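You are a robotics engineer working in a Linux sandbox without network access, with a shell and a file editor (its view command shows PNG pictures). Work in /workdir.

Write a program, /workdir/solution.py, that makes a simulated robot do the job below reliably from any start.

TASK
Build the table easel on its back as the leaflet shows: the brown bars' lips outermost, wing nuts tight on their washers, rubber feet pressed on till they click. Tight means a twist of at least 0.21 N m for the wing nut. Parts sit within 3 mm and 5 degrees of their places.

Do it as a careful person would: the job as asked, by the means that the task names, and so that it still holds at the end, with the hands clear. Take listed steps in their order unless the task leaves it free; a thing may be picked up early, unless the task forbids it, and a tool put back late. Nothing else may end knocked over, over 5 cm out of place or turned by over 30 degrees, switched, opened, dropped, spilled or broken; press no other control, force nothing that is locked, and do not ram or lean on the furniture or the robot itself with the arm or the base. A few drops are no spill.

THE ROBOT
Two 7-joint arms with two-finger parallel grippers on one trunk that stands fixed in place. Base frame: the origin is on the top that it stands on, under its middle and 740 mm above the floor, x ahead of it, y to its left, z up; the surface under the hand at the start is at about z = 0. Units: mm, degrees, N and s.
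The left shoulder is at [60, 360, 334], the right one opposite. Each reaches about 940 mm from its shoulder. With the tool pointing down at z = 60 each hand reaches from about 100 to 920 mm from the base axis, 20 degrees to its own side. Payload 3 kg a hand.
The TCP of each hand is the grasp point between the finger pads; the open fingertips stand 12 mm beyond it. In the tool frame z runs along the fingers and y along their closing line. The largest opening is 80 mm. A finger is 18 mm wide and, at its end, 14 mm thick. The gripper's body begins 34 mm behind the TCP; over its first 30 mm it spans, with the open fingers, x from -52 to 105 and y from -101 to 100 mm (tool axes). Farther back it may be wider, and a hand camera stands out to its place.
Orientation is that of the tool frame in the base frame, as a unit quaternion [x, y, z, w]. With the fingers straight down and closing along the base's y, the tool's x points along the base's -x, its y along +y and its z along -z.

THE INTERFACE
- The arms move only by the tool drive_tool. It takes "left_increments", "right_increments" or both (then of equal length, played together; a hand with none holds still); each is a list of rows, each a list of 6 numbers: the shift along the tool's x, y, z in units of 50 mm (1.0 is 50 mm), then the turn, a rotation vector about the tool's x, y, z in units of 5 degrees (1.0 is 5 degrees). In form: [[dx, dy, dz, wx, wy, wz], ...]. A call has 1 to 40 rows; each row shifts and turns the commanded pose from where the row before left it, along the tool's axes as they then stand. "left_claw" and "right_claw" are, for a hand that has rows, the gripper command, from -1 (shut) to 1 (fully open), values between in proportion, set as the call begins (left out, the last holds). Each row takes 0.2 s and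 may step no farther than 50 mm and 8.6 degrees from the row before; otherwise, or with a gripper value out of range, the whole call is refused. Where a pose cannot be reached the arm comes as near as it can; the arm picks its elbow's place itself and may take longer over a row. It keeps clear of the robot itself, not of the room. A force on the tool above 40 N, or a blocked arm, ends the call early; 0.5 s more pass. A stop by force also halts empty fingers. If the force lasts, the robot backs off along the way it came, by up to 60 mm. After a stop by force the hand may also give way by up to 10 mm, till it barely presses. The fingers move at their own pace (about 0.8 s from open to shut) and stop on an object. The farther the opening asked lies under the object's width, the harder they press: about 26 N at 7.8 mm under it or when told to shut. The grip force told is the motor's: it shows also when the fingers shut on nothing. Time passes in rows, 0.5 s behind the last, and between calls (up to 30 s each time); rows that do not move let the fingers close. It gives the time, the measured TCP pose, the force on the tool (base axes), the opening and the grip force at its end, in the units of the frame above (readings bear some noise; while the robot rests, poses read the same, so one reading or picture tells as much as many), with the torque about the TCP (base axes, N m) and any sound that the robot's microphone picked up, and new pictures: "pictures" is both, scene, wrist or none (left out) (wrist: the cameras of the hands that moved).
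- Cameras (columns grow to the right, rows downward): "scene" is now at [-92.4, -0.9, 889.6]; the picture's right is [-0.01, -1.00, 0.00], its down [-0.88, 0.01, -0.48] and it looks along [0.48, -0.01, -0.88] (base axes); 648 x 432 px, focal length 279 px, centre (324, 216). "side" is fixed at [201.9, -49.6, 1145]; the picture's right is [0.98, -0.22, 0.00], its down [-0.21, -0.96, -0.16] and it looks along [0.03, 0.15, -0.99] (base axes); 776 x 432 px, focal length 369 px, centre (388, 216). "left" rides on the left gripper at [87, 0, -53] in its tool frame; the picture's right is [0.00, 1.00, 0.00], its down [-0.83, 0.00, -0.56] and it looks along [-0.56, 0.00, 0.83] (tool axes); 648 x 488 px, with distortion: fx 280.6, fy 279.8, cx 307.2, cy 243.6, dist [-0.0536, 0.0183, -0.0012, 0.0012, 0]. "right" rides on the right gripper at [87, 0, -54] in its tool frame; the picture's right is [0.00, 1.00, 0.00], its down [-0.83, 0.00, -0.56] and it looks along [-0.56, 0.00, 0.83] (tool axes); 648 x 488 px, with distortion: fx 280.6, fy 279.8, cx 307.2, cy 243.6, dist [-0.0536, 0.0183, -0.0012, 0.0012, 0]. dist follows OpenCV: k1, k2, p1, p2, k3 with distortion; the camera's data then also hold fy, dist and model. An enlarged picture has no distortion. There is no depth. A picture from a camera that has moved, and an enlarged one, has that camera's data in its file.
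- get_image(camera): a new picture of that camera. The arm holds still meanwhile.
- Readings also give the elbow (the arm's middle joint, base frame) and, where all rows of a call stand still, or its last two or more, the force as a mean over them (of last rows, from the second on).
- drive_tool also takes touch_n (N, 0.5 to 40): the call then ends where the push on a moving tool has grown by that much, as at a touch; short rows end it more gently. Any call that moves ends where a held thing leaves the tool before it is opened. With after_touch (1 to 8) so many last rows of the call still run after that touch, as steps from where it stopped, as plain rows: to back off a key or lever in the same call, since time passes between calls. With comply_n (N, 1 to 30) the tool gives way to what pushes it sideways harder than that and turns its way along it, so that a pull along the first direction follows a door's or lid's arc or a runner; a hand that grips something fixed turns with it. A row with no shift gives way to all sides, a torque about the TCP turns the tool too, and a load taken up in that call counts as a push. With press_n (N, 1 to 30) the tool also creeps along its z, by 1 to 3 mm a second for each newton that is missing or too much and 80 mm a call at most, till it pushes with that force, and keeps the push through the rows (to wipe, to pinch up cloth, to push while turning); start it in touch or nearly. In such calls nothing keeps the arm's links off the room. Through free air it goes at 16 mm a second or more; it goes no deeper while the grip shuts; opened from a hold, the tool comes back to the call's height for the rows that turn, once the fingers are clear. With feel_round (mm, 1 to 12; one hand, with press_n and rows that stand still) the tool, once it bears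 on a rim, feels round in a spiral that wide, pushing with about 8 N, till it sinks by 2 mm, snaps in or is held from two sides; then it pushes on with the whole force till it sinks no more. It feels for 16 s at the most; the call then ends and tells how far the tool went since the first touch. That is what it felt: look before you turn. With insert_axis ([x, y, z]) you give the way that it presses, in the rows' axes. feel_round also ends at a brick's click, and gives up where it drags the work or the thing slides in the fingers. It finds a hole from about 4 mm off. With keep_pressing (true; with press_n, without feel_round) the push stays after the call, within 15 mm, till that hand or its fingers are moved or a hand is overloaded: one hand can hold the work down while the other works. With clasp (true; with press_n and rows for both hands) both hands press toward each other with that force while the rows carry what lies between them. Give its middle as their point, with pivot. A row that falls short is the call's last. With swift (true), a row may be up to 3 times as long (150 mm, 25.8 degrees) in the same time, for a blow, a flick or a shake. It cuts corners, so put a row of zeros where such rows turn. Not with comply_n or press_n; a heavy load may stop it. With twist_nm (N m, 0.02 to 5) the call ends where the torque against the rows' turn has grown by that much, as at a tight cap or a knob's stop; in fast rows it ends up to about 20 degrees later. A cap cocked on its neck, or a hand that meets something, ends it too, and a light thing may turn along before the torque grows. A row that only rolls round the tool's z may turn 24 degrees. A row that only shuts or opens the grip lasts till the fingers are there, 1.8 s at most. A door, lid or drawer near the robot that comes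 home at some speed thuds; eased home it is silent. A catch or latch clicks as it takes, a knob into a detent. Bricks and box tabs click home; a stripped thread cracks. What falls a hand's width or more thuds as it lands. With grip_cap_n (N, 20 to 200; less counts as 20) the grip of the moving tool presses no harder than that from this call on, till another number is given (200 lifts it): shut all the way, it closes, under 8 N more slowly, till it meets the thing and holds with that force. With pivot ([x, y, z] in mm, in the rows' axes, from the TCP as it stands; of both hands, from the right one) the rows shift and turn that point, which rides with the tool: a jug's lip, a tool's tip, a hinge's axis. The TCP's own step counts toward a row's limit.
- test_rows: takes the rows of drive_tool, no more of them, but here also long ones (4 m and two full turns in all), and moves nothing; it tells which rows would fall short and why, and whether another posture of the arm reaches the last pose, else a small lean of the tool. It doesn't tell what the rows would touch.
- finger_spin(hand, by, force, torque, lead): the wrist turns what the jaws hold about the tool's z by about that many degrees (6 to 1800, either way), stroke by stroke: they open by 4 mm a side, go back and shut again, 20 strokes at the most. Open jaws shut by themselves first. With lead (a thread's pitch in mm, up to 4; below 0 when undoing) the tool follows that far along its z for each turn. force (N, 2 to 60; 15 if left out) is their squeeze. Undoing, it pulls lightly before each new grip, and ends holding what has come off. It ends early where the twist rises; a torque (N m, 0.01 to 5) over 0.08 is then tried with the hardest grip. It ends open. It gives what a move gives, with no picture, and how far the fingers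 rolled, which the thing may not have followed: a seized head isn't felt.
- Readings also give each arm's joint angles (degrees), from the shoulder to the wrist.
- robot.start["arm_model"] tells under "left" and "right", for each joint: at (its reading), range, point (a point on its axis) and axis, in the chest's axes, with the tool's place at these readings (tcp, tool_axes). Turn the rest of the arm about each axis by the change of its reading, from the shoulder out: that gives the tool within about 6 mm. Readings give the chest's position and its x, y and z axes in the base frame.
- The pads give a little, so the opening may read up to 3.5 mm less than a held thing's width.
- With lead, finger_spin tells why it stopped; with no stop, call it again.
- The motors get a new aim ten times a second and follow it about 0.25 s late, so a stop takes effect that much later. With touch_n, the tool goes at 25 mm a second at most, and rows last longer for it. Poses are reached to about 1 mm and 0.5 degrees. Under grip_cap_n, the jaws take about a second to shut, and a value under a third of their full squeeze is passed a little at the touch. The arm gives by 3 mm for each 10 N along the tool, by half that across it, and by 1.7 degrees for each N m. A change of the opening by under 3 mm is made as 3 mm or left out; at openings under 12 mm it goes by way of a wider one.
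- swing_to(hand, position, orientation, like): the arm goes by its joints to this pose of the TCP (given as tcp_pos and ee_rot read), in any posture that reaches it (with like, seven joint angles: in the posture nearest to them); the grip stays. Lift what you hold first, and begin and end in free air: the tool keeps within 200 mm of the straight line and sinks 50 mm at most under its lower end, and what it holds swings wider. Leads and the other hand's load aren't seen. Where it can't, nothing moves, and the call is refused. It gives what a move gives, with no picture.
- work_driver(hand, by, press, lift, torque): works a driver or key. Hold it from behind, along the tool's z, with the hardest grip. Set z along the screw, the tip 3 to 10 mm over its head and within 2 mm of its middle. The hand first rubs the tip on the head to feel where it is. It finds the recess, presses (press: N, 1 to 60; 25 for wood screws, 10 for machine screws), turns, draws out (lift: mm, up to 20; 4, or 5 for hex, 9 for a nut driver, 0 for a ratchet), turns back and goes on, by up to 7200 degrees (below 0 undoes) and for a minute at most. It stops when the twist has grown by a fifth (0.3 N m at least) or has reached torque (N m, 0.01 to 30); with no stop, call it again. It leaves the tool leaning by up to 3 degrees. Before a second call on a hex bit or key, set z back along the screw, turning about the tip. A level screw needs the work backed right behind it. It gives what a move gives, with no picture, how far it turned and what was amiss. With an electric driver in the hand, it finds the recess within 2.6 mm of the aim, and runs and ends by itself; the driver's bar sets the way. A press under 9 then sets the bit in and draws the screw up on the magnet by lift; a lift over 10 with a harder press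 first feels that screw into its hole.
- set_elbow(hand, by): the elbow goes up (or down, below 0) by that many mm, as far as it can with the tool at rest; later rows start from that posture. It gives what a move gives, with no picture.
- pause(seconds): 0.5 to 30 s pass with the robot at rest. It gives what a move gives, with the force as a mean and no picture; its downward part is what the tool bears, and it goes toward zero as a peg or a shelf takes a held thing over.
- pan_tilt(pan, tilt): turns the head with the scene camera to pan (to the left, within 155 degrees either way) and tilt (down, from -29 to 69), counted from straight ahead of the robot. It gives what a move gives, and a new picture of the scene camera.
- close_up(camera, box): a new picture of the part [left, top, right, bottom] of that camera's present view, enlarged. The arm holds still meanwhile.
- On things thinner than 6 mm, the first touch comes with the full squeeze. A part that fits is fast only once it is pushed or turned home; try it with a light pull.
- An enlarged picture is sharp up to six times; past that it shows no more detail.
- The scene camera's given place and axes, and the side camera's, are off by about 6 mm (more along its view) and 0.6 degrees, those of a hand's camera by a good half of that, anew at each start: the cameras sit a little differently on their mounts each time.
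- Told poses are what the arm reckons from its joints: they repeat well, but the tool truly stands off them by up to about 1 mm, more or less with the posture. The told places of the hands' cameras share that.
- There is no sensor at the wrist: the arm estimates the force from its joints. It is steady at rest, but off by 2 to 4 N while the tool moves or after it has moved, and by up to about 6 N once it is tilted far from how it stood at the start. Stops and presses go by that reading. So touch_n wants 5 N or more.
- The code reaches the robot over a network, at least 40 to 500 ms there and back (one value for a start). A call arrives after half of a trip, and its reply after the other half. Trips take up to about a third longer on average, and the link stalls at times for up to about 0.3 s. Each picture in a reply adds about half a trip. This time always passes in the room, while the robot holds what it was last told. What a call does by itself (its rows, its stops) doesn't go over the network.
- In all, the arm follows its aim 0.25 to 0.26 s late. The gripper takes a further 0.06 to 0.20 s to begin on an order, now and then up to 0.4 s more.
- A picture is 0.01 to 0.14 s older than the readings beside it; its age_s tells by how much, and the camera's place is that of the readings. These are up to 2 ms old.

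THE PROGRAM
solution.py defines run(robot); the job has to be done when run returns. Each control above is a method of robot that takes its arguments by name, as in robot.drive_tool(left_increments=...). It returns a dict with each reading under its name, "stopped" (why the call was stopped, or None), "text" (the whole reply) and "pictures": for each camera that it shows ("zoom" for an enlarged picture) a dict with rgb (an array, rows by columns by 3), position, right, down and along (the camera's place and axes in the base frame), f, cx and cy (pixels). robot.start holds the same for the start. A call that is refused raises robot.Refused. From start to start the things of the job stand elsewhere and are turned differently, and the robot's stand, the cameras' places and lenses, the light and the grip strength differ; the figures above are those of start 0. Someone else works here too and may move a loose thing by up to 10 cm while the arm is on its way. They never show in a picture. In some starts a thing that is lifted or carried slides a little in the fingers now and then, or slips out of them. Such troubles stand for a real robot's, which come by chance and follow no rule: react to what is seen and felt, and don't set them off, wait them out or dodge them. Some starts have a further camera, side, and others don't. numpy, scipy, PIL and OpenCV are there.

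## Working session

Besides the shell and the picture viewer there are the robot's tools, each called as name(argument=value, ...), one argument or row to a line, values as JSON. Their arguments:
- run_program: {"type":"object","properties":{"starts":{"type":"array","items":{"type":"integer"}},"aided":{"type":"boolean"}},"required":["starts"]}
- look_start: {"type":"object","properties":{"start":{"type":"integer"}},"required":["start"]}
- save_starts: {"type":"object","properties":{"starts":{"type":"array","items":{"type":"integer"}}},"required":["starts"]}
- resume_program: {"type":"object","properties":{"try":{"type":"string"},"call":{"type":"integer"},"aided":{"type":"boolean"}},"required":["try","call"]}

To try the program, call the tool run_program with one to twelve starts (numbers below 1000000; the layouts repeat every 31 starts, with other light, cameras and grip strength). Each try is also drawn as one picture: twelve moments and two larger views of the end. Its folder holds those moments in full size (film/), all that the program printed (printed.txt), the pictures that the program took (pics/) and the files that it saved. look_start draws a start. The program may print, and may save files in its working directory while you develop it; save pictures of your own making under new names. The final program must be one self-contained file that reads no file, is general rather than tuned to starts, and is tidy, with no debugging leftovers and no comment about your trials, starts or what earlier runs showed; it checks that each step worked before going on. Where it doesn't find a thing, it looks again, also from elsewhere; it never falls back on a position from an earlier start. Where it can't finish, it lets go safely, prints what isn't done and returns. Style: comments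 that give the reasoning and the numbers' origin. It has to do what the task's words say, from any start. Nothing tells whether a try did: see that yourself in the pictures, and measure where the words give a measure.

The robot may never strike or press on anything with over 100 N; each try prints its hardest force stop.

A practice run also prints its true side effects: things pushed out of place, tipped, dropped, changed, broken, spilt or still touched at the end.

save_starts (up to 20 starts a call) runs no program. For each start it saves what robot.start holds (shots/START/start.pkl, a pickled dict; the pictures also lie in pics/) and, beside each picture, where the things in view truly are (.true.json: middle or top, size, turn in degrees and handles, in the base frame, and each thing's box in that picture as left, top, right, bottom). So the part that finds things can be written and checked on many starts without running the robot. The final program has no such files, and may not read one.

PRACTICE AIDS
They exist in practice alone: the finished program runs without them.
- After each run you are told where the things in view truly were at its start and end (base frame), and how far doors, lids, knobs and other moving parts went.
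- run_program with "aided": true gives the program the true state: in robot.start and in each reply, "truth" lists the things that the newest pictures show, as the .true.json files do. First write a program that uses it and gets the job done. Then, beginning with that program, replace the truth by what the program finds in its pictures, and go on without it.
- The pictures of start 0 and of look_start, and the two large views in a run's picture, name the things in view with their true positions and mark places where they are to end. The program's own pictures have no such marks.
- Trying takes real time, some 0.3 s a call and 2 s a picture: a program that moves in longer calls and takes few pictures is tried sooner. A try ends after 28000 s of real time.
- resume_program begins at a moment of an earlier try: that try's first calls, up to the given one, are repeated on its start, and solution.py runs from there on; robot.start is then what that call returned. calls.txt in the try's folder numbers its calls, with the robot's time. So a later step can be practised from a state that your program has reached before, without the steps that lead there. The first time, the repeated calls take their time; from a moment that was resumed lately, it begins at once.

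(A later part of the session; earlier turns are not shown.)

View /workdir/runs/041_start281/film.png

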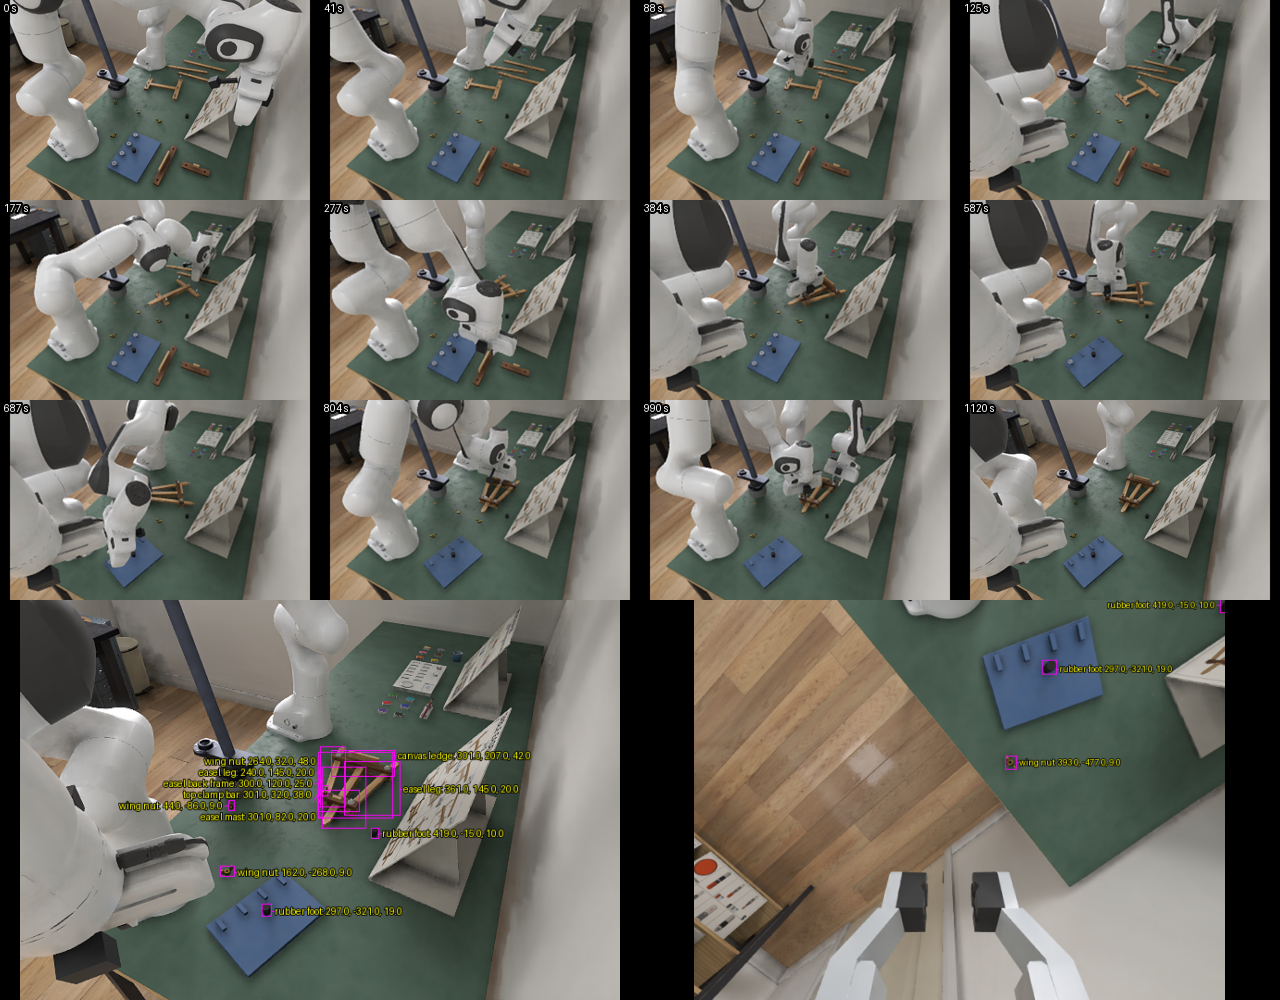

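```bash
cd /workdir; awk '$2>=380 && $2<=700' runs/040_start281/log.txt | grep -E "STEP|TROUBLE|move|fetch|grip|board" | cut -c1-170; grep -E "board" runs/040_start281/log.txt runs/041_start281/log.txt | cut -c1-200
```

```text
282 409 STEP washer 1
282 409 move frame right [250.  80.   0.] -149.99999999999997 
293 447 grip 21.8 18.5 25.5 [ 1.12  0.38 -0.6 ]
305 462 fetch washer 1 left [ 253.29 -228.31   17.8 ] costs 0.0 0.3 0.1
316 484 grip 17.0 13.5 20.5 [-0.53 -0.27  0.5 ]
333 506 STEP washer 2
333 506 fetch washer 2 left [ 251.96 -280.16   17.8 ] costs 1.5 0.3 1.8
342 518 grip 17.0 13.5 20.5 [-0.24 -0.48 -0.41]
360 540 STEP washer 3
360 540 fetch washer 3 left [ 250.83 -332.43   17.8 ] costs 1.0 0.6 0.3
369 554 grip 15.8 13.5 20.5 [ 0.35 -0.74  0.1 ]
386 592 STEP washer 4
386 592 fetch washer 4 left [ 249.19 -384.25   17.8 ] costs 1.5 3.1 0.6
391 600 TROUBLE the washer was not where it had been
399 612 seen ['board'] [ 305. -328.   10.] 68 board 0.97 0 [ 304.72 -328.29    0.  ] 0
403 612 STEP washer 4
403 612 fetch washer 4 left [ 231.28 -386.08   17.8 ] costs 3.2 2.7 0.6
438 674 TROUBLE the left arm found no way
439 675 STEP washer 4
439 675 fetch washer 4 left [ 231.28 -386.08   17.8 ] costs 4.0 2.9 0.4
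454 696 grip 16.5 13.5 20.5 [ 0.27 -0.34  1.28]
runs/040_start281/log.txt:33 44 seen ['board'] [ 299. -306.   10.] 68 board 0.81 0 [ 299.4  -306.74    0.  ] 0
runs/040_start281/log.txt:399 612 seen ['board'] [ 305. -328.   10.] 68 board 0.97 0 [ 304.72 -328.29    0.  ] 0
runs/041_start281/log.txt:36 754 seen ['board'] [ 305. -328.   10.] 68 board 0.83 0 [ 304.13 -328.56    0.  ] 0
runs/041_start281/log.txt:50 772 parts [('frame', array([241.,  76.,  29.]), 0.73), ('board', array([ 304., -329.,    8.]), 0.83), ('nut', array([ 44., -85.,   9.]), np.float64(0.86)), ('nut', array([
```

```bash
cd /workdir; ./sp 040 281 360 392 260; ./lg 040 281 360 392 200
```

```text
360 540.3 close_up {camera: left,box: [241,247,366,341]} | l pNone FNone MNone oNone q[] 
361 540.3 test_rows {left: 6x} | l pNone FNone MNone oNone q[] every row is in reach
362 546.6 {left: 20x} | l p[248.3,-332.4,77.1] F[0.2,1.3,1.4] M[-0.24,0.09,-0.11] o25.0 q[50,55,33,82,-34,54,-120] 
363 547.8 {left_claw: -0.18,left: 1x} | l p[248.6,-332.2,77.1] F[0.2,1,1.1] M[-0.24,0.11,-0.1] o33.0 q[50,55,33,82,-34,53,-120] 
364 549.1 pause {seconds: 0.6} 
365 549.1 close_up {camera: left,box: [240,215,366,311]} | l pNone FNone MNone oNone q[] 
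366 549.1 test_rows {left: 1x} | l pNone FNone MNone oNone q[] every row is in reach
367 550.7 {left_claw: -0.18,left: 1x} | l p[250.4,-333.6,56.8] F[-0.4,0.7,0.1] M[-0.15,-0.06,-0.05] o33.0 q[50,57,32,82,-34,51,-119] 
368 553.0 {touch_n: 7,left: 8x} | l p[250.5,-334.1,26.2] F[0.7,2.5,0.2] M[-0.24,0.07,-0.12] o33.0 q[51,60,31,80,-36,49,-118] 
369 554.1 {left_claw: -1,left: 1x} | l p[250.6,-334.1,26.1] F[1.6,2.2,0.4] M[-0.21,0.16,-0.14] o15.8 q[51,60,31,80,-36,49,-118] 
370 555.9 {left: 5x} | l p[250.5,-333.2,76.2] F[1,1,0.5] M[-0.13,0.04,-0.09] o15.8 q[49,55,33,83,-34,52,-119] 
371 555.9 test_rows {left: 6x} | l pNone FNone MNone oNone q[] every row is in reach
372 560.9 {left: 20x} | l p[192.6,5,102.3] F[0.2,1.6,0.6] M[-0.17,-0.05,-0.08] o15.8 q[50,2,19,160,-2,18,12] 
373 562.3 pause {seconds: 0.6} 
374 562.3 close_up {camera: left,box: [236,304,372,406]} | l pNone FNone MNone oNone q[] 
375 562.3 close_up {camera: left,box: [254,228,362,309]} | l pNone FNone MNone oNone q[] 
376 564.0 {left: 1x} | l p[192.3,6.4,71.1] F[1.4,0.7,0.9] M[-0.06,0.04,-0.06] o15.8 q[51,8,16,159,-11,12,18] 
377 565.4 {left: 3x} | l p[192.7,6.5,61.5] F[0.8,0.8,1.4] M[-0.09,0.04,-0.08] o15.8 q[52,11,14,159,-13,12,19] 
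378 566.7 {left: 3x} | l p[193,5.5,61.4] F[0.3,1,1.9] M[-0.11,-0.01,-0.1] o15.8 q[52,11,14,158,-13,12,19] 
379 568.0 {left: 3x} | l p[193,5.5,61.5] F[0.3,1,1.9] M[-0.12,-0.02,-0.1] o15.8 q[52,11,14,158,-13,12,19] 
380 569.7 {touch_n: 7,left: 9x} | l p[193.3,5.3,57.9] F[0.8,-0.5,1.1] M[0.1,0.04,-0.14] o15.8 q[52,12,14,158,-14,11,20]  / stopped in row 4 (left hand): the force on the tool changed by as much as was asked; the commanded pose now lies on the rows line,as far 
381 587.4 {feel_round: 5,press_n: 8,insert_axis: [-0,0,1],left: 3x} | l p[188,7.9,50.3] F[-1.6,-2.1,6.8] M[-0.09,-0.07,-0.16] o15.8 q[54,13,12,159,-16,9,22]  / the left tool went since the first touch: [-4.7,1.9,0]
382 587.4 close_up {camera: left,box: [236,305,371,407]} | l pNone FNone MNone oNone q[] 
383 589.3 {left_claw: -0.38,left: 1x} | l p[187.9,8,50.4] F[0,0.7,0.2] M[-0.15,-0.13,-0.14] o24.8 q[54,13,12,159,-16,9,22] 
384 590.9 {left: 4x} | l p[188.9,9.9,94] F[0,1.2,-0.4] M[-0.19,0.07,-0.16] o24.8 q[48,3,21,161,-3,16,13] 
385 592.2 pause {seconds: 0.6} 
386 592.2 close_up {camera: left,box: [235,230,367,329]} | l pNone FNone MNone oNone q[] 
387 592.2 test_rows {left: 6x} | l pNone FNone MNone oNone q[] every row is in reach
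388 597.2 {left: 16x} | l p[251,-382.7,122.8] F[0.5,1.3,-0.4] M[-0.06,-0.03,-0.08] o24.8 q[53,65,37,57,-24,70,-100] 
389 598.3 {left_claw: -0.18,left: 1x} | l p[250.4,-382.5,122.6] F[0.4,-0.1,1.4] M[0.05,-0.09,-0.11] o32.8 q[53,65,37,57,-24,70,-100] 
390 599.6 pause {seconds: 0.6} 
391 599.6 close_up {camera: left,box: [254,152,363,234]} | l pNone FNone MNone oNone q[] 
392 599.6 test_rows {left: 10x} | l pNone FNone MNone oNone q[] every row is in reach
360 540 on stud washer 2 [-0.28 -0.14 0.75 0 0 0] 1.00
360 540 STEP washer 3
360 540 fetch washer 3 left [250.83 -332.43 17.8] costs 1.0 0.6 0.3
365 549 seen ['washer'] [251 -332 18] 15 washer 0.84 0 [250.25 -333.36 17] 0
369 554 grip 15.8 13.5 20.5 [0.35 -0.74 0.1]
374 562 in hand washer [0.58 0.02 0.09 -0.11 -1.03 0] 0.94
375 562 stud [-0.38 -0.03] 0.89
380 570 depth 1.20 8.09 0 0
381 587 felt [5.15 -1.86 8.8]
382 587 in hand washer [0.29 -0.02 0.05 -0.14 -1.06 0] 0.93
386 592 on stud washer 3 [-0.34 0.14 0.53 0 0 0] 1.00
386 592 STEP washer 4
386 592 fetch washer 4 left [249.19 -384.25 17.8] costs 1.5 3.1 0.6
391 600 TROUBLE the washer was not where it had been
```

```bash
cd /workdir; cat src/a_base.py src/b_arm.py src/c_shapes.py
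```

```text
import itertools
from collections import namedtuple
from contextlib import suppress
from functools import lru_cache

import cv2
import numpy as np
from scipy import ndimage
from scipy.optimize import least_squares
from scipy.spatial import ConvexHull
from scipy.spatial.transform import Rotation

HANDS = ("left", "right")
OTHER = {"left": "right", "right": "left"}


class Trouble(Exception):
    """A step did not work. point, if given, is where things may no longer lie as they did."""

    def __init__(self, reason, point=None):
        super().__init__(reason)
        self.point = point


class Stuck(Trouble):
    """An arm did not get to where it was sent."""


# ---------------------------------------------------------------- poses
# A pose is a 4 x 4 matrix; lengths are in mm and angles in degrees.

def shift(x=0.0, y=0.0, z=0.0):
    T = np.eye(4)
    T[:3, 3] = x, y, z
    return T


def turn(axis, angle):
    i, j = {"x": (1, 2), "y": (2, 0), "z": (0, 1)}[axis]
    c, s = np.cos(np.radians(angle)), np.sin(np.radians(angle))
    T = np.eye(4)
    T[i, i], T[i, j], T[j, i], T[j, j] = c, -s, s, c
    return T


def twist(v):
    """The pose for a shift v[:3] and a rotation vector v[3:]."""
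    T = shift(*v[:3])
    T[:3, :3] = Rotation.from_rotvec(v[3:], degrees=True).as_matrix()
    return T


def untwist(T):
    return np.r_[T[:3, 3], Rotation.from_matrix(T[:3, :3]).as_rotvec(degrees=True)]


def inv(T):
    out = np.eye(4)
    out[:3, :3] = T[:3, :3].T
    out[:3, 3] = -T[:3, :3].T @ T[:3, 3]
    return out


def carry(T, points):
    return np.asarray(points, float) @ T[:3, :3].T + T[:3, 3]


def flat(x, y, z=0.0, yaw=0.0):
    return shift(x, y, z) @ turn("z", yaw)


def heading(v):
    return np.degrees(np.arctan2(v[1], v[0]))


def wrap(angle):
    return (angle + 180) % 360 - 180


def norm(v):
    return np.linalg.norm(v, axis=-1)


def down(point, yaw, tilt=0.0):
    """Tool pose with the fingers down and the camera's side toward yaw; tilt raises that side."""
    return flat(*point, yaw) @ turn("x", 180) @ turn("y", tilt)


def raised(T, by):
    return shift(z=by) @ T


def at_least(T, z):
    return raised(T, max(0, z - T[2, 3]))


def lean(T):
    """How far T's z axis is from upright."""
    return np.degrees(np.arccos(np.clip(T[2, 2], -1, 1)))


def roll_of(T):
    """How far T is turned from upright about its own x."""
    return np.degrees(np.arctan2(T[2, 1], T[2, 2]))


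def between(A, B, step, angle):
    """Poses on the straight way from A to B, B included, no farther apart than step and angle."""
    way, spin = B[:3, 3] - A[:3, 3], untwist(inv(A) @ B)[3:]
    count = max(1, int(np.ceil(max(norm(way) / step, norm(spin) / angle) - 1e-6)))
    shares = np.arange(1, count + 1)[:, None] / count
    poses = np.tile(A, (count, 1, 1))
    poses[:, :3, :3] = A[:3, :3] @ Rotation.from_rotvec(shares * spin, degrees=True).as_matrix()
    poses[:, :3, 3] += shares * way
    return list(poses)


# ---------------------------------------------------------------- the arms
# Link lengths and joint ranges are those of robot.start["arm_model"], put in Denavit-Hartenberg
# form (a, d, alpha). A joint reading r stands for the angle SIGN * r + ZERO.

SHOULDER = {"left": np.array([60.0, 360, 334]), "right": np.array([60.0, -360, 334])}
SIGN = {"left": np.array([-1, 1, -1, -1, -1, -1, -1]), "right": np.array([1, 1, 1, -1, 1, -1, 1])}
ZERO = {"left": np.array([0, 0, 0, 0, 0, 180, -45]), "right": np.array([0, 0, 0, 0, 0, 180, 45])}
LINKS = np.array([turn("x", alpha) @ shift(a, 0, d) for a, d, alpha in [
    (0, 0, 0), (0, 0, -90), (0, 316, 90), (82.5, 0, 90), (-82.5, 384, -90), (0, 0, 90), (88, 0, 90)]])
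TOOL = {"left": flat(0, 0, 207, -135), "right": flat(0, 0, 207, 135)}
RANGE = np.array([[-164, 164], [-99, 99], [-164, 164], [-174, -6], [-164, 164], [1, 213], [-164, 164]])

# Balls (x, y, z, radius) that fill the seven links and the hand, each in its own frame.
BALLS = [
    [(0, -70, 0, 58), (0, -30, 0, 60), (0, 0, -70, 60), (0, 0, -120, 60), (0, 0, -170, 60)],
    [(0, 0, 30, 60), (0, 0, 70, 58), (0, -70, 0, 58), (0, -120, 0, 58), (0, -170, 0, 58)],
    [(0, 0, -60, 55), (0, 0, -100, 60), (80, 55, 0, 55), (80, 20, 0, 55)],
    [(0, 0, 20, 55), (0, 0, 55, 55), (-80, 95, 0, 58), (-80, 60, 0, 55)],
    [(0, 0, -260, 56), (0, 0, -220, 55), (0, 50, -180, 42), (0, 80, -130, 30), (0, 88, -80, 30), (0, 35, 0, 50), (0, 78, 0, 50)],
    [(0, 0, 5, 50), (86, 35, 0, 47), (86, -10, 0, 47)],
    [(0, 0, 70, 46), (35, 35, 82, 30), (55, 55, 84, 25)],
    [(0, y, z, 24) for y in (-80, -48, -16, 16, 48, 80) for z in (-54, -86)]
    + [(88, 0, -63, 21), (55, 0, -80, 14), (-40, 0, -62, 23)],
]
BALL_LINK = np.array([i for i, link in enumerate(BALLS) for _ in link])
BALL_AT = np.array([ball for link in BALLS for ball in link], float)
# What never moves: the two arms' plinths, and the camera's post between them with its clamp.
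# To the touch, and to test_rows, a plinth is a drum that is wider than it looks.
DRUM_RADIUS, DRUM_TOP = 100, 160
PLINTHS = np.array([(60 + x, side + y, z, r) for side in (360, -360) for x, y, z, r in [
    (0, 0, 35, 74), (-60, 45, 20, 60), (-60, -45, 20, 60), (-70, 0, 65, 62)]], float)
POST = np.array([(0, 0, 25, 48), (0, 0, 70, 42), (40, 0, 110, 30), (-5, 0, 115, 36), (-70, 0, 120, 38)]
                + [(-10 - 0.25 * rise, 0, 150 + rise, 26) for rise in range(0, 760, 38)], float)


def link_frames(hand, q):
    """Frames of the seven links and of the tool for the postures q: (n, 8, 4, 4)."""
    q = np.radians(np.atleast_2d(q))
    joints = np.zeros(q.shape + (4, 4))
    joints[..., 0, 0] = joints[..., 1, 1] = np.cos(q)
    joints[..., 1, 0] = np.sin(q)
    joints[..., 0, 1] = -joints[..., 1, 0]
    joints[..., 2, 2] = joints[..., 3, 3] = 1
    steps, frames = LINKS @ joints, np.empty((len(q), 8, 4, 4))
    T = shift(*SHOULDER[hand])
    for i in range(7):
        T = frames[:, i] = T @ steps[:, i]
    frames[:, 7] = T @ TOOL[hand]
    return frames


def solve_arm(hand, T):
    """All postures that reach T, in closed form for every third degree of the last joint.

    The last joint fixes the wrist centre, whose distance from the shoulder gives the elbow's bend;
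    the forearm lies square to the sixth axis (two ways), and the shoulder follows (two ways).
    """
    def dot(a, b):
        return (a * b).sum(-1, keepdims=True)

    x7, y7, z7, centre = (T @ inv(TOOL[hand]))[:3].T
    q7 = np.radians(np.repeat(np.arange(-162, 163, 3.0), 4))[:, None]
    wrist_way = np.resize([1, 1, -1, -1], len(q7))[:, None]
    shoulder_way = np.resize([1, -1], len(q7))[:, None]
    x6, z6 = np.cos(q7) * x7 - np.sin(q7) * y7, np.sin(q7) * x7 + np.cos(q7) * y7
    reach = centre - 88 * x6 - SHOULDER[hand]
    upper, fore, offset = 316, 384, 82.5
    a, b = upper * fore - offset ** 2, offset * (upper + fore)
    with np.errstate(invalid="ignore", divide="ignore"):
        spare = dot(reach, reach) - upper ** 2 - fore ** 2 - 2 * offset ** 2
        q4 = -np.arccos(spare / 2 / np.hypot(a, b)) - np.arctan2(b, a)
        s, c = np.sin(q4), np.cos(q4)
        across, along = upper * s + offset * c - offset, upper * c - offset * s + fore
        u, v = dot(x6, reach), -dot(z7, reach)
        q6 = np.arctan2(u, v) + wrist_way * np.arccos(along / np.hypot(u, v))
        z5, x5 = np.sin(q6) * x6 - np.cos(q6) * z7, np.cos(q6) * x6 + np.sin(q6) * z7
        x4 = (reach - along * z5) / across
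        q5 = np.arctan2(dot(x4, z6), dot(x4, x5))
        z3, x3 = s * x4 + c * z5, c * x4 - s * z5
        q2 = shoulder_way * np.arccos(z3[:, 2:])
        q1 = np.arctan2(shoulder_way * z3[:, 1:2], shoulder_way * z3[:, :1])
        x2 = np.c_[np.cos(q2) * np.cos(q1), np.cos(q2) * np.sin(q1), -np.sin(q2)]
        q3 = np.arctan2(dot(x3, np.c_[-np.sin(q1), np.cos(q1), 0 * q1]), dot(x3, x2))
        q = np.degrees(np.c_[q1, q2, q3, q4, q5, q6, q7])
        q[:, 5] = (q[:, 5] + 70) % 360 - 70
    return q[((q >= RANGE[:, 0]) & (q <= RANGE[:, 1])).all(1)]


def glide(hand, q, poses):
    """The postures that rows through these poses lead to: the arm moves its joints the least it can."""
    path = [np.array(q, float)]
    frames = link_frames(hand, q)[0]
    for T in [T for A, B in zip([frames[7]] + list(poses), poses) for T in between(A, B, 25, 8)]:
        for _ in range(6):
            axes, arms = frames[:7, :3, 2], frames[7, :3, 3] - frames[:7, :3, 3]
            J = np.r_[np.cross(axes, arms).T / 200, axes.T]     # 200 mm weigh as much as a radian
            R = T[:3, :3] @ frames[7, :3, :3].T
            miss = np.r_[(T[:3, 3] - frames[7, :3, 3]) / 200, (R - R.T)[[2, 0, 1], [1, 2, 0]] / 2]
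            step = np.degrees(J.T @ np.linalg.solve(J @ J.T + 1e-3 * np.eye(6), miss))
            path.append(path[-1] + step / max(1, abs(step).max() / 10))
            frames = link_frames(hand, path[-1])[0]
            if abs(step).max() < 10 and norm(J @ np.radians(step) - miss) < 0.005:
                break
        else:
            path.append(RANGE[:, 1] + 1.0)      # by a singular posture the joints would race; that counts as out of range
        if ((path[-1] < RANGE[:, 0]) | (path[-1] > RANGE[:, 1])).any():
            break


def awkwardness(q):
    """0 for a plain elbow-up posture; grows with twisted links, a long reach and near the joints' ends."""
    room = np.minimum(q - RANGE[:, 0], RANGE[:, 1] - q)
    wanted = np.array([20, 12, 20, 11, 20, 15, 15])
    return (6 * (np.maximum(0, 1 - room / wanted) ** 2).sum(-1) + (np.maximum(0, q[..., 3] + 95) / 25) ** 2
            + (q[..., 2] / 50) ** 2 + (q[..., 4] / 70) ** 2 + (q[..., 0] / 130) ** 2)


def shakiness(q):
    """A further cost for fine work near singular postures, where the joints race and the tool strays by some mm."""
    frames = link_frames("left", q)
    axes = frames[:, :7, :3, 2]
    J = np.concatenate([np.cross(axes, frames[:, 7:, :3, 3] - frames[:, :7, :3, 3]) / 200, axes], -1)
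    return (np.maximum(0, 0.16 - np.linalg.svd(J, compute_uv=False)[:, -1]) / 0.025) ** 2


def arm_balls(frames):
    """The centres (n, m, 3) of an arm's balls."""
    F = frames[:, BALL_LINK]
    return (F[..., :3, :3] @ BALL_AT[:, :3, None])[..., 0] + F[..., :3, 3]


def off_drums(points):
    beside = np.hypot(points[..., 0] - 60, abs(points[..., 1]) - 360) - DRUM_RADIUS
    return np.where(points[..., 2] > DRUM_TOP, np.hypot(np.maximum(beside, 0), points[..., 2] - DRUM_TOP), beside)


def arms_apart(hand, path, beside):
    """Least distance between an arm in any of these postures and the other in the posture beside."""
    return gap(arm_balls(link_frames(hand, path)), BALL_AT[:, 3], arm_balls(link_frames(OTHER[hand], beside)), BALL_AT[:, 3]).min()


def gap(a, ra, b, rb):
    """Least distance between two sets of balls, for each posture."""
    squares = (a * a).sum(-1)[..., None] + (b * b).sum(-1)[..., None, :] - 2 * a @ np.swapaxes(b, -1, -2)
    return (np.sqrt(np.maximum(squares, 0)) - ra[:, None] - rb).min((-2, -1))


# ---------------------------------------------------------------- the parts
# Sizes are those of the kit, measured in the hand cameras' pictures. Every part has z up and its
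# origin on its underside, midway between its holes.

class Shape:
    """A part as convex solids, with points along the edges that a camera can find.

    solids: (corners, ink), with no ink for mere bulk; rings: (pose, radius, ink within), rims that
    face along the pose's z.
    """

    def __init__(self, solids, rings=()):
        self.solids = [np.array(corners, float) for corners, _ in solids]
        self.inks = [ink for _, ink in solids]
        self.colour = self.inks[0]
        self.corners = np.vstack(self.solids)
        self.middle = (self.corners.min(0) + self.corners.max(0)) / 2
        self.radius = norm(self.corners - self.middle).max()
        self.holes = np.array([T[:3, 3] for T, _, ink in rings if ink == "hole"])
        self.slender = np.ptp(self.corners[:, 0]) > 4 * np.ptp(self.corners[:, 1])
        self.faces, rows = [], []
        for index, corners in enumerate(self.solids):
            hull = ConvexHull(corners)
            self.faces.append(np.unique(hull.equations.round(5), axis=0))
            normal = hull.equations[:, :3]
            for i, j in [(i, j) for i, near in enumerate(hull.neighbors) for j in near if i < j]:
                if self.inks[index] and normal[i] @ normal[j] < 0.9999:
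                    a, b = corners[np.intersect1d(hull.simplices[i], hull.simplices[j])]
                    count = int(min(norm(b - a) / 2, 5) + norm(b - a) / 12 + 0.6)
                    lower, upper = sorted((normal[i], normal[j]), key=lambda face: face[2])
                    rows += [(a + (b - a) * (k + 0.5) / count, (b - a) / norm(b - a), upper, lower,
                              index, self.inks[index]) for k in range(count)]
        for (T, radius, ink), angle in itertools.product(rings, range(0, 360, 15)):
            out, along, up = (T @ turn("z", angle))[:3, :3].T
            rows.append((T[:3, 3] + radius * out, along, up, -out, -1, ink))
        self.point, self.along, self.face_a, self.face_b, self.solid, self.ink = map(np.array, zip(*rows))
        self.brim = (self.face_a[:, 2] > 0.99) & (abs(self.face_b[:, 2]) < 0.01) & (self.ink == "wood")
        self.cloud = np.vstack([self.point, self.corners])

    def at(self, T):
        return [carry(T, solid) for solid in self.solids]

    def resting(self, T=np.eye(4)):
        """The pose in which the part, turned by T, rests on z = 0 with its middle over the origin."""
        return shift(*-carry(T, self.middle)[:2], -carry(T, self.corners)[:, 2].min()) @ T


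def block(x0, x1, y0, y1, z0, z1):
    return list(itertools.product((x0, x1), (y0, y1), (z0, z1)))


def lathe(profile, T=np.eye(4), sides=24):
    """Corners of a round solid about T's z axis; profile lists (radius, height)."""
    angles = np.arange(sides) * 2 * np.pi / sides
    return carry(T, [(r * np.cos(a), r * np.sin(a), z) for r, z in profile for a in angles])


FRAME_TOP, PLY = 14.0, 12.0                 # thickness of the frame, and of the sticks and bars
STUD_TOP, DOWEL_TOP = 50.0, 22.0
BAR_TOP = FRAME_TOP + 2 * PLY
DOWELS = np.array([(-87.5, 0), (87.5, 0)])  # the frame's x runs from the long cross bar to the short one
STUDS = np.array([(-87.5, 75), (-87.5, -75), (87.5, 37), (87.5, -37)])
LEG_SPAN = norm(STUDS[2] - STUDS[0])
PEG_ROOT, PEG_TIP = -LEG_SPAN / 2 - 55, -LEG_SPAN / 2 - 69
WASHER_THICK, NUT_BOSS, NUT_SPAN, FOOT_LONG = 1.6, 8.0, 31, 20.0
BOARD_TOP, PERCH_TOP = 9.0, 17.0
PERCHES = np.array([(x, -48, PERCH_TOP) for x in (-78, -26, 26, 78)])       # where the washers lie on the board
STUD_PROFILE = [(3, 39), (3, STUD_TOP - 1.3), (2, STUD_TOP)]


def drilled(solids, span):
    return Shape(solids, [(shift(side * span / 2, 0, PLY), 3.55, "hole") for side in (1, -1)])


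def lipped(half, span, lip_half, lip_top):
    """A brown bar; its pale lip stands along the edge at +y."""
    return drilled([(block(-half, half, -12, 12, 0, PLY), "wood"),
                    (block(-lip_half, lip_half, 4, 12, PLY, lip_top), "pale")], span)


def wing(side):
    outline = [(5, 1.6), (11, 4), (16.1, 10.3), (15.2, 16), (13.6, 17.7), (9.2, 17.7), (4.7, 8)]
    return [(side * x, y, z) for x, z in outline for y in (-1.5, 1.5)]


SHAPES = {
    "frame": Shape(
        [(block(-99.5, -75.5, -90, 90, 0, FRAME_TOP), "wood"), (block(75.5, 99.5, -52, 52, 0, FRAME_TOP), "wood"),
         (block(-75.5, 75.5, -11, 11, 0, FRAME_TOP), "wood")]
        + [(lathe([(3, FRAME_TOP), (3, DOWEL_TOP)], shift(*d), 12), "hole") for d in DOWELS]
        + [(lathe(STUD_PROFILE, shift(*s), 12), "steel") for s in STUDS]),
    "mast": drilled([(block(-102.5, 162.5, -10, 10, 0, PLY) + block(177.5, 177.5, -5, 5, 0, PLY)[:4], "wood")], 175),
    "leg": drilled([(block(PEG_ROOT, LEG_SPAN / 2 + 18, -9, 9, 0, PLY), "wood"),
                    (lathe([(5, PEG_TIP), (5, PEG_ROOT)], shift(z=PLY / 2) @ turn("y", 90), 16), "wood")], LEG_SPAN),
    "ledge": lipped(92, 150, 45, 32),
    "bar": lipped(54, 74, 12, 24),
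    # A washer's flank mirrors what it lies on, so only its top face shows.
    "washer": Shape([(lathe([(9, WASHER_THICK - 0.05), (9, WASHER_THICK)]), "grey"), (lathe([(4, 0), (4, 1)], sides=4), None)],
                    [(shift(z=WASHER_THICK), 3.3, "rim")]),
    "nut": Shape([(lathe([(6.9, 0), (5.6, NUT_BOSS)]), "brass"), (wing(1), "brass"), (wing(-1), "brass")],
                 [(shift(z=NUT_BOSS), 3.15, "rim"), (turn("x", 180), 3.15, "rim")]),
    "foot": Shape([(lathe([(8, 0), (9, FOOT_LONG - 2), (7.7, FOOT_LONG)]), "black")]),     # its mouth is at z = 0
    "board": Shape([(block(-100, 100, -70, 70, 0, BOARD_TOP), "board")]
                   + [(block(x - 5, x + 5, y - 13, y + 13, BOARD_TOP, z), None) for x, y, z in PERCHES]),
    "stud": Shape([(lathe(STUD_PROFILE, sides=16), "steel")], [(shift(z=STUD_TOP), 2, "rim")]),
}
STICKS = ("mast", "leg", "ledge", "bar")
WOOD = ("frame",) + STICKS
SMALL = ("washer", "nut", "foot")
KIT = {"frame": 1, "board": 1, "mast": 1, "leg": 2, "ledge": 1, "bar": 1, "washer": 4, "nut": 4, "foot": 2}
# The ways in which a loose part can lie, the plain one first.
RESTS = {**dict.fromkeys(("frame", "board", "washer"), [np.eye(4)]),
         **dict.fromkeys(("mast", "leg"), [np.eye(4), turn("x", 90)]),
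         "ledge": [turn("x", roll) for roll in (0, -90, 90, 129)], "bar": [turn("x", roll) for roll in (0, -90, 90, 143)],
         "nut": [np.eye(4), turn("x", 114), turn("y", 47), turn("x", 180), *[turn("x", 99) @ turn("z", roll) for roll in (10.6, -10.6)]],
         "foot": [np.eye(4), turn("y", 87), turn("y", 180)]}
TENT = np.array(block(0, 193, -210, 210, 0, 0)[::2] + [(130, y, 265) for y in (-210, 210)])    # a leaflet, stood up


def hand_solids(opening):
    """The pads, the fingers' shanks and the hand's body in the tool frame, a little oversize."""
    solids = [block(-20, 20, -102, 102, -100, -33)]
    for side in (1, -1):
        inner = opening / 2 - 0.4
        pad = block(-9.6, 9.6, inner, inner + 15, -7.5, 12.5)
        shank = block(-9.6, 9.6, inner + 6, inner + 15.5, -7, -6) + block(-11.5, 11.5, inner + 10, inner + 27, -36, -22)
        solids += [np.array(pad) * (1, side, 1), np.array(shank) * (1, side, 1)]
    return [np.array(solid, float) for solid in solids]
```

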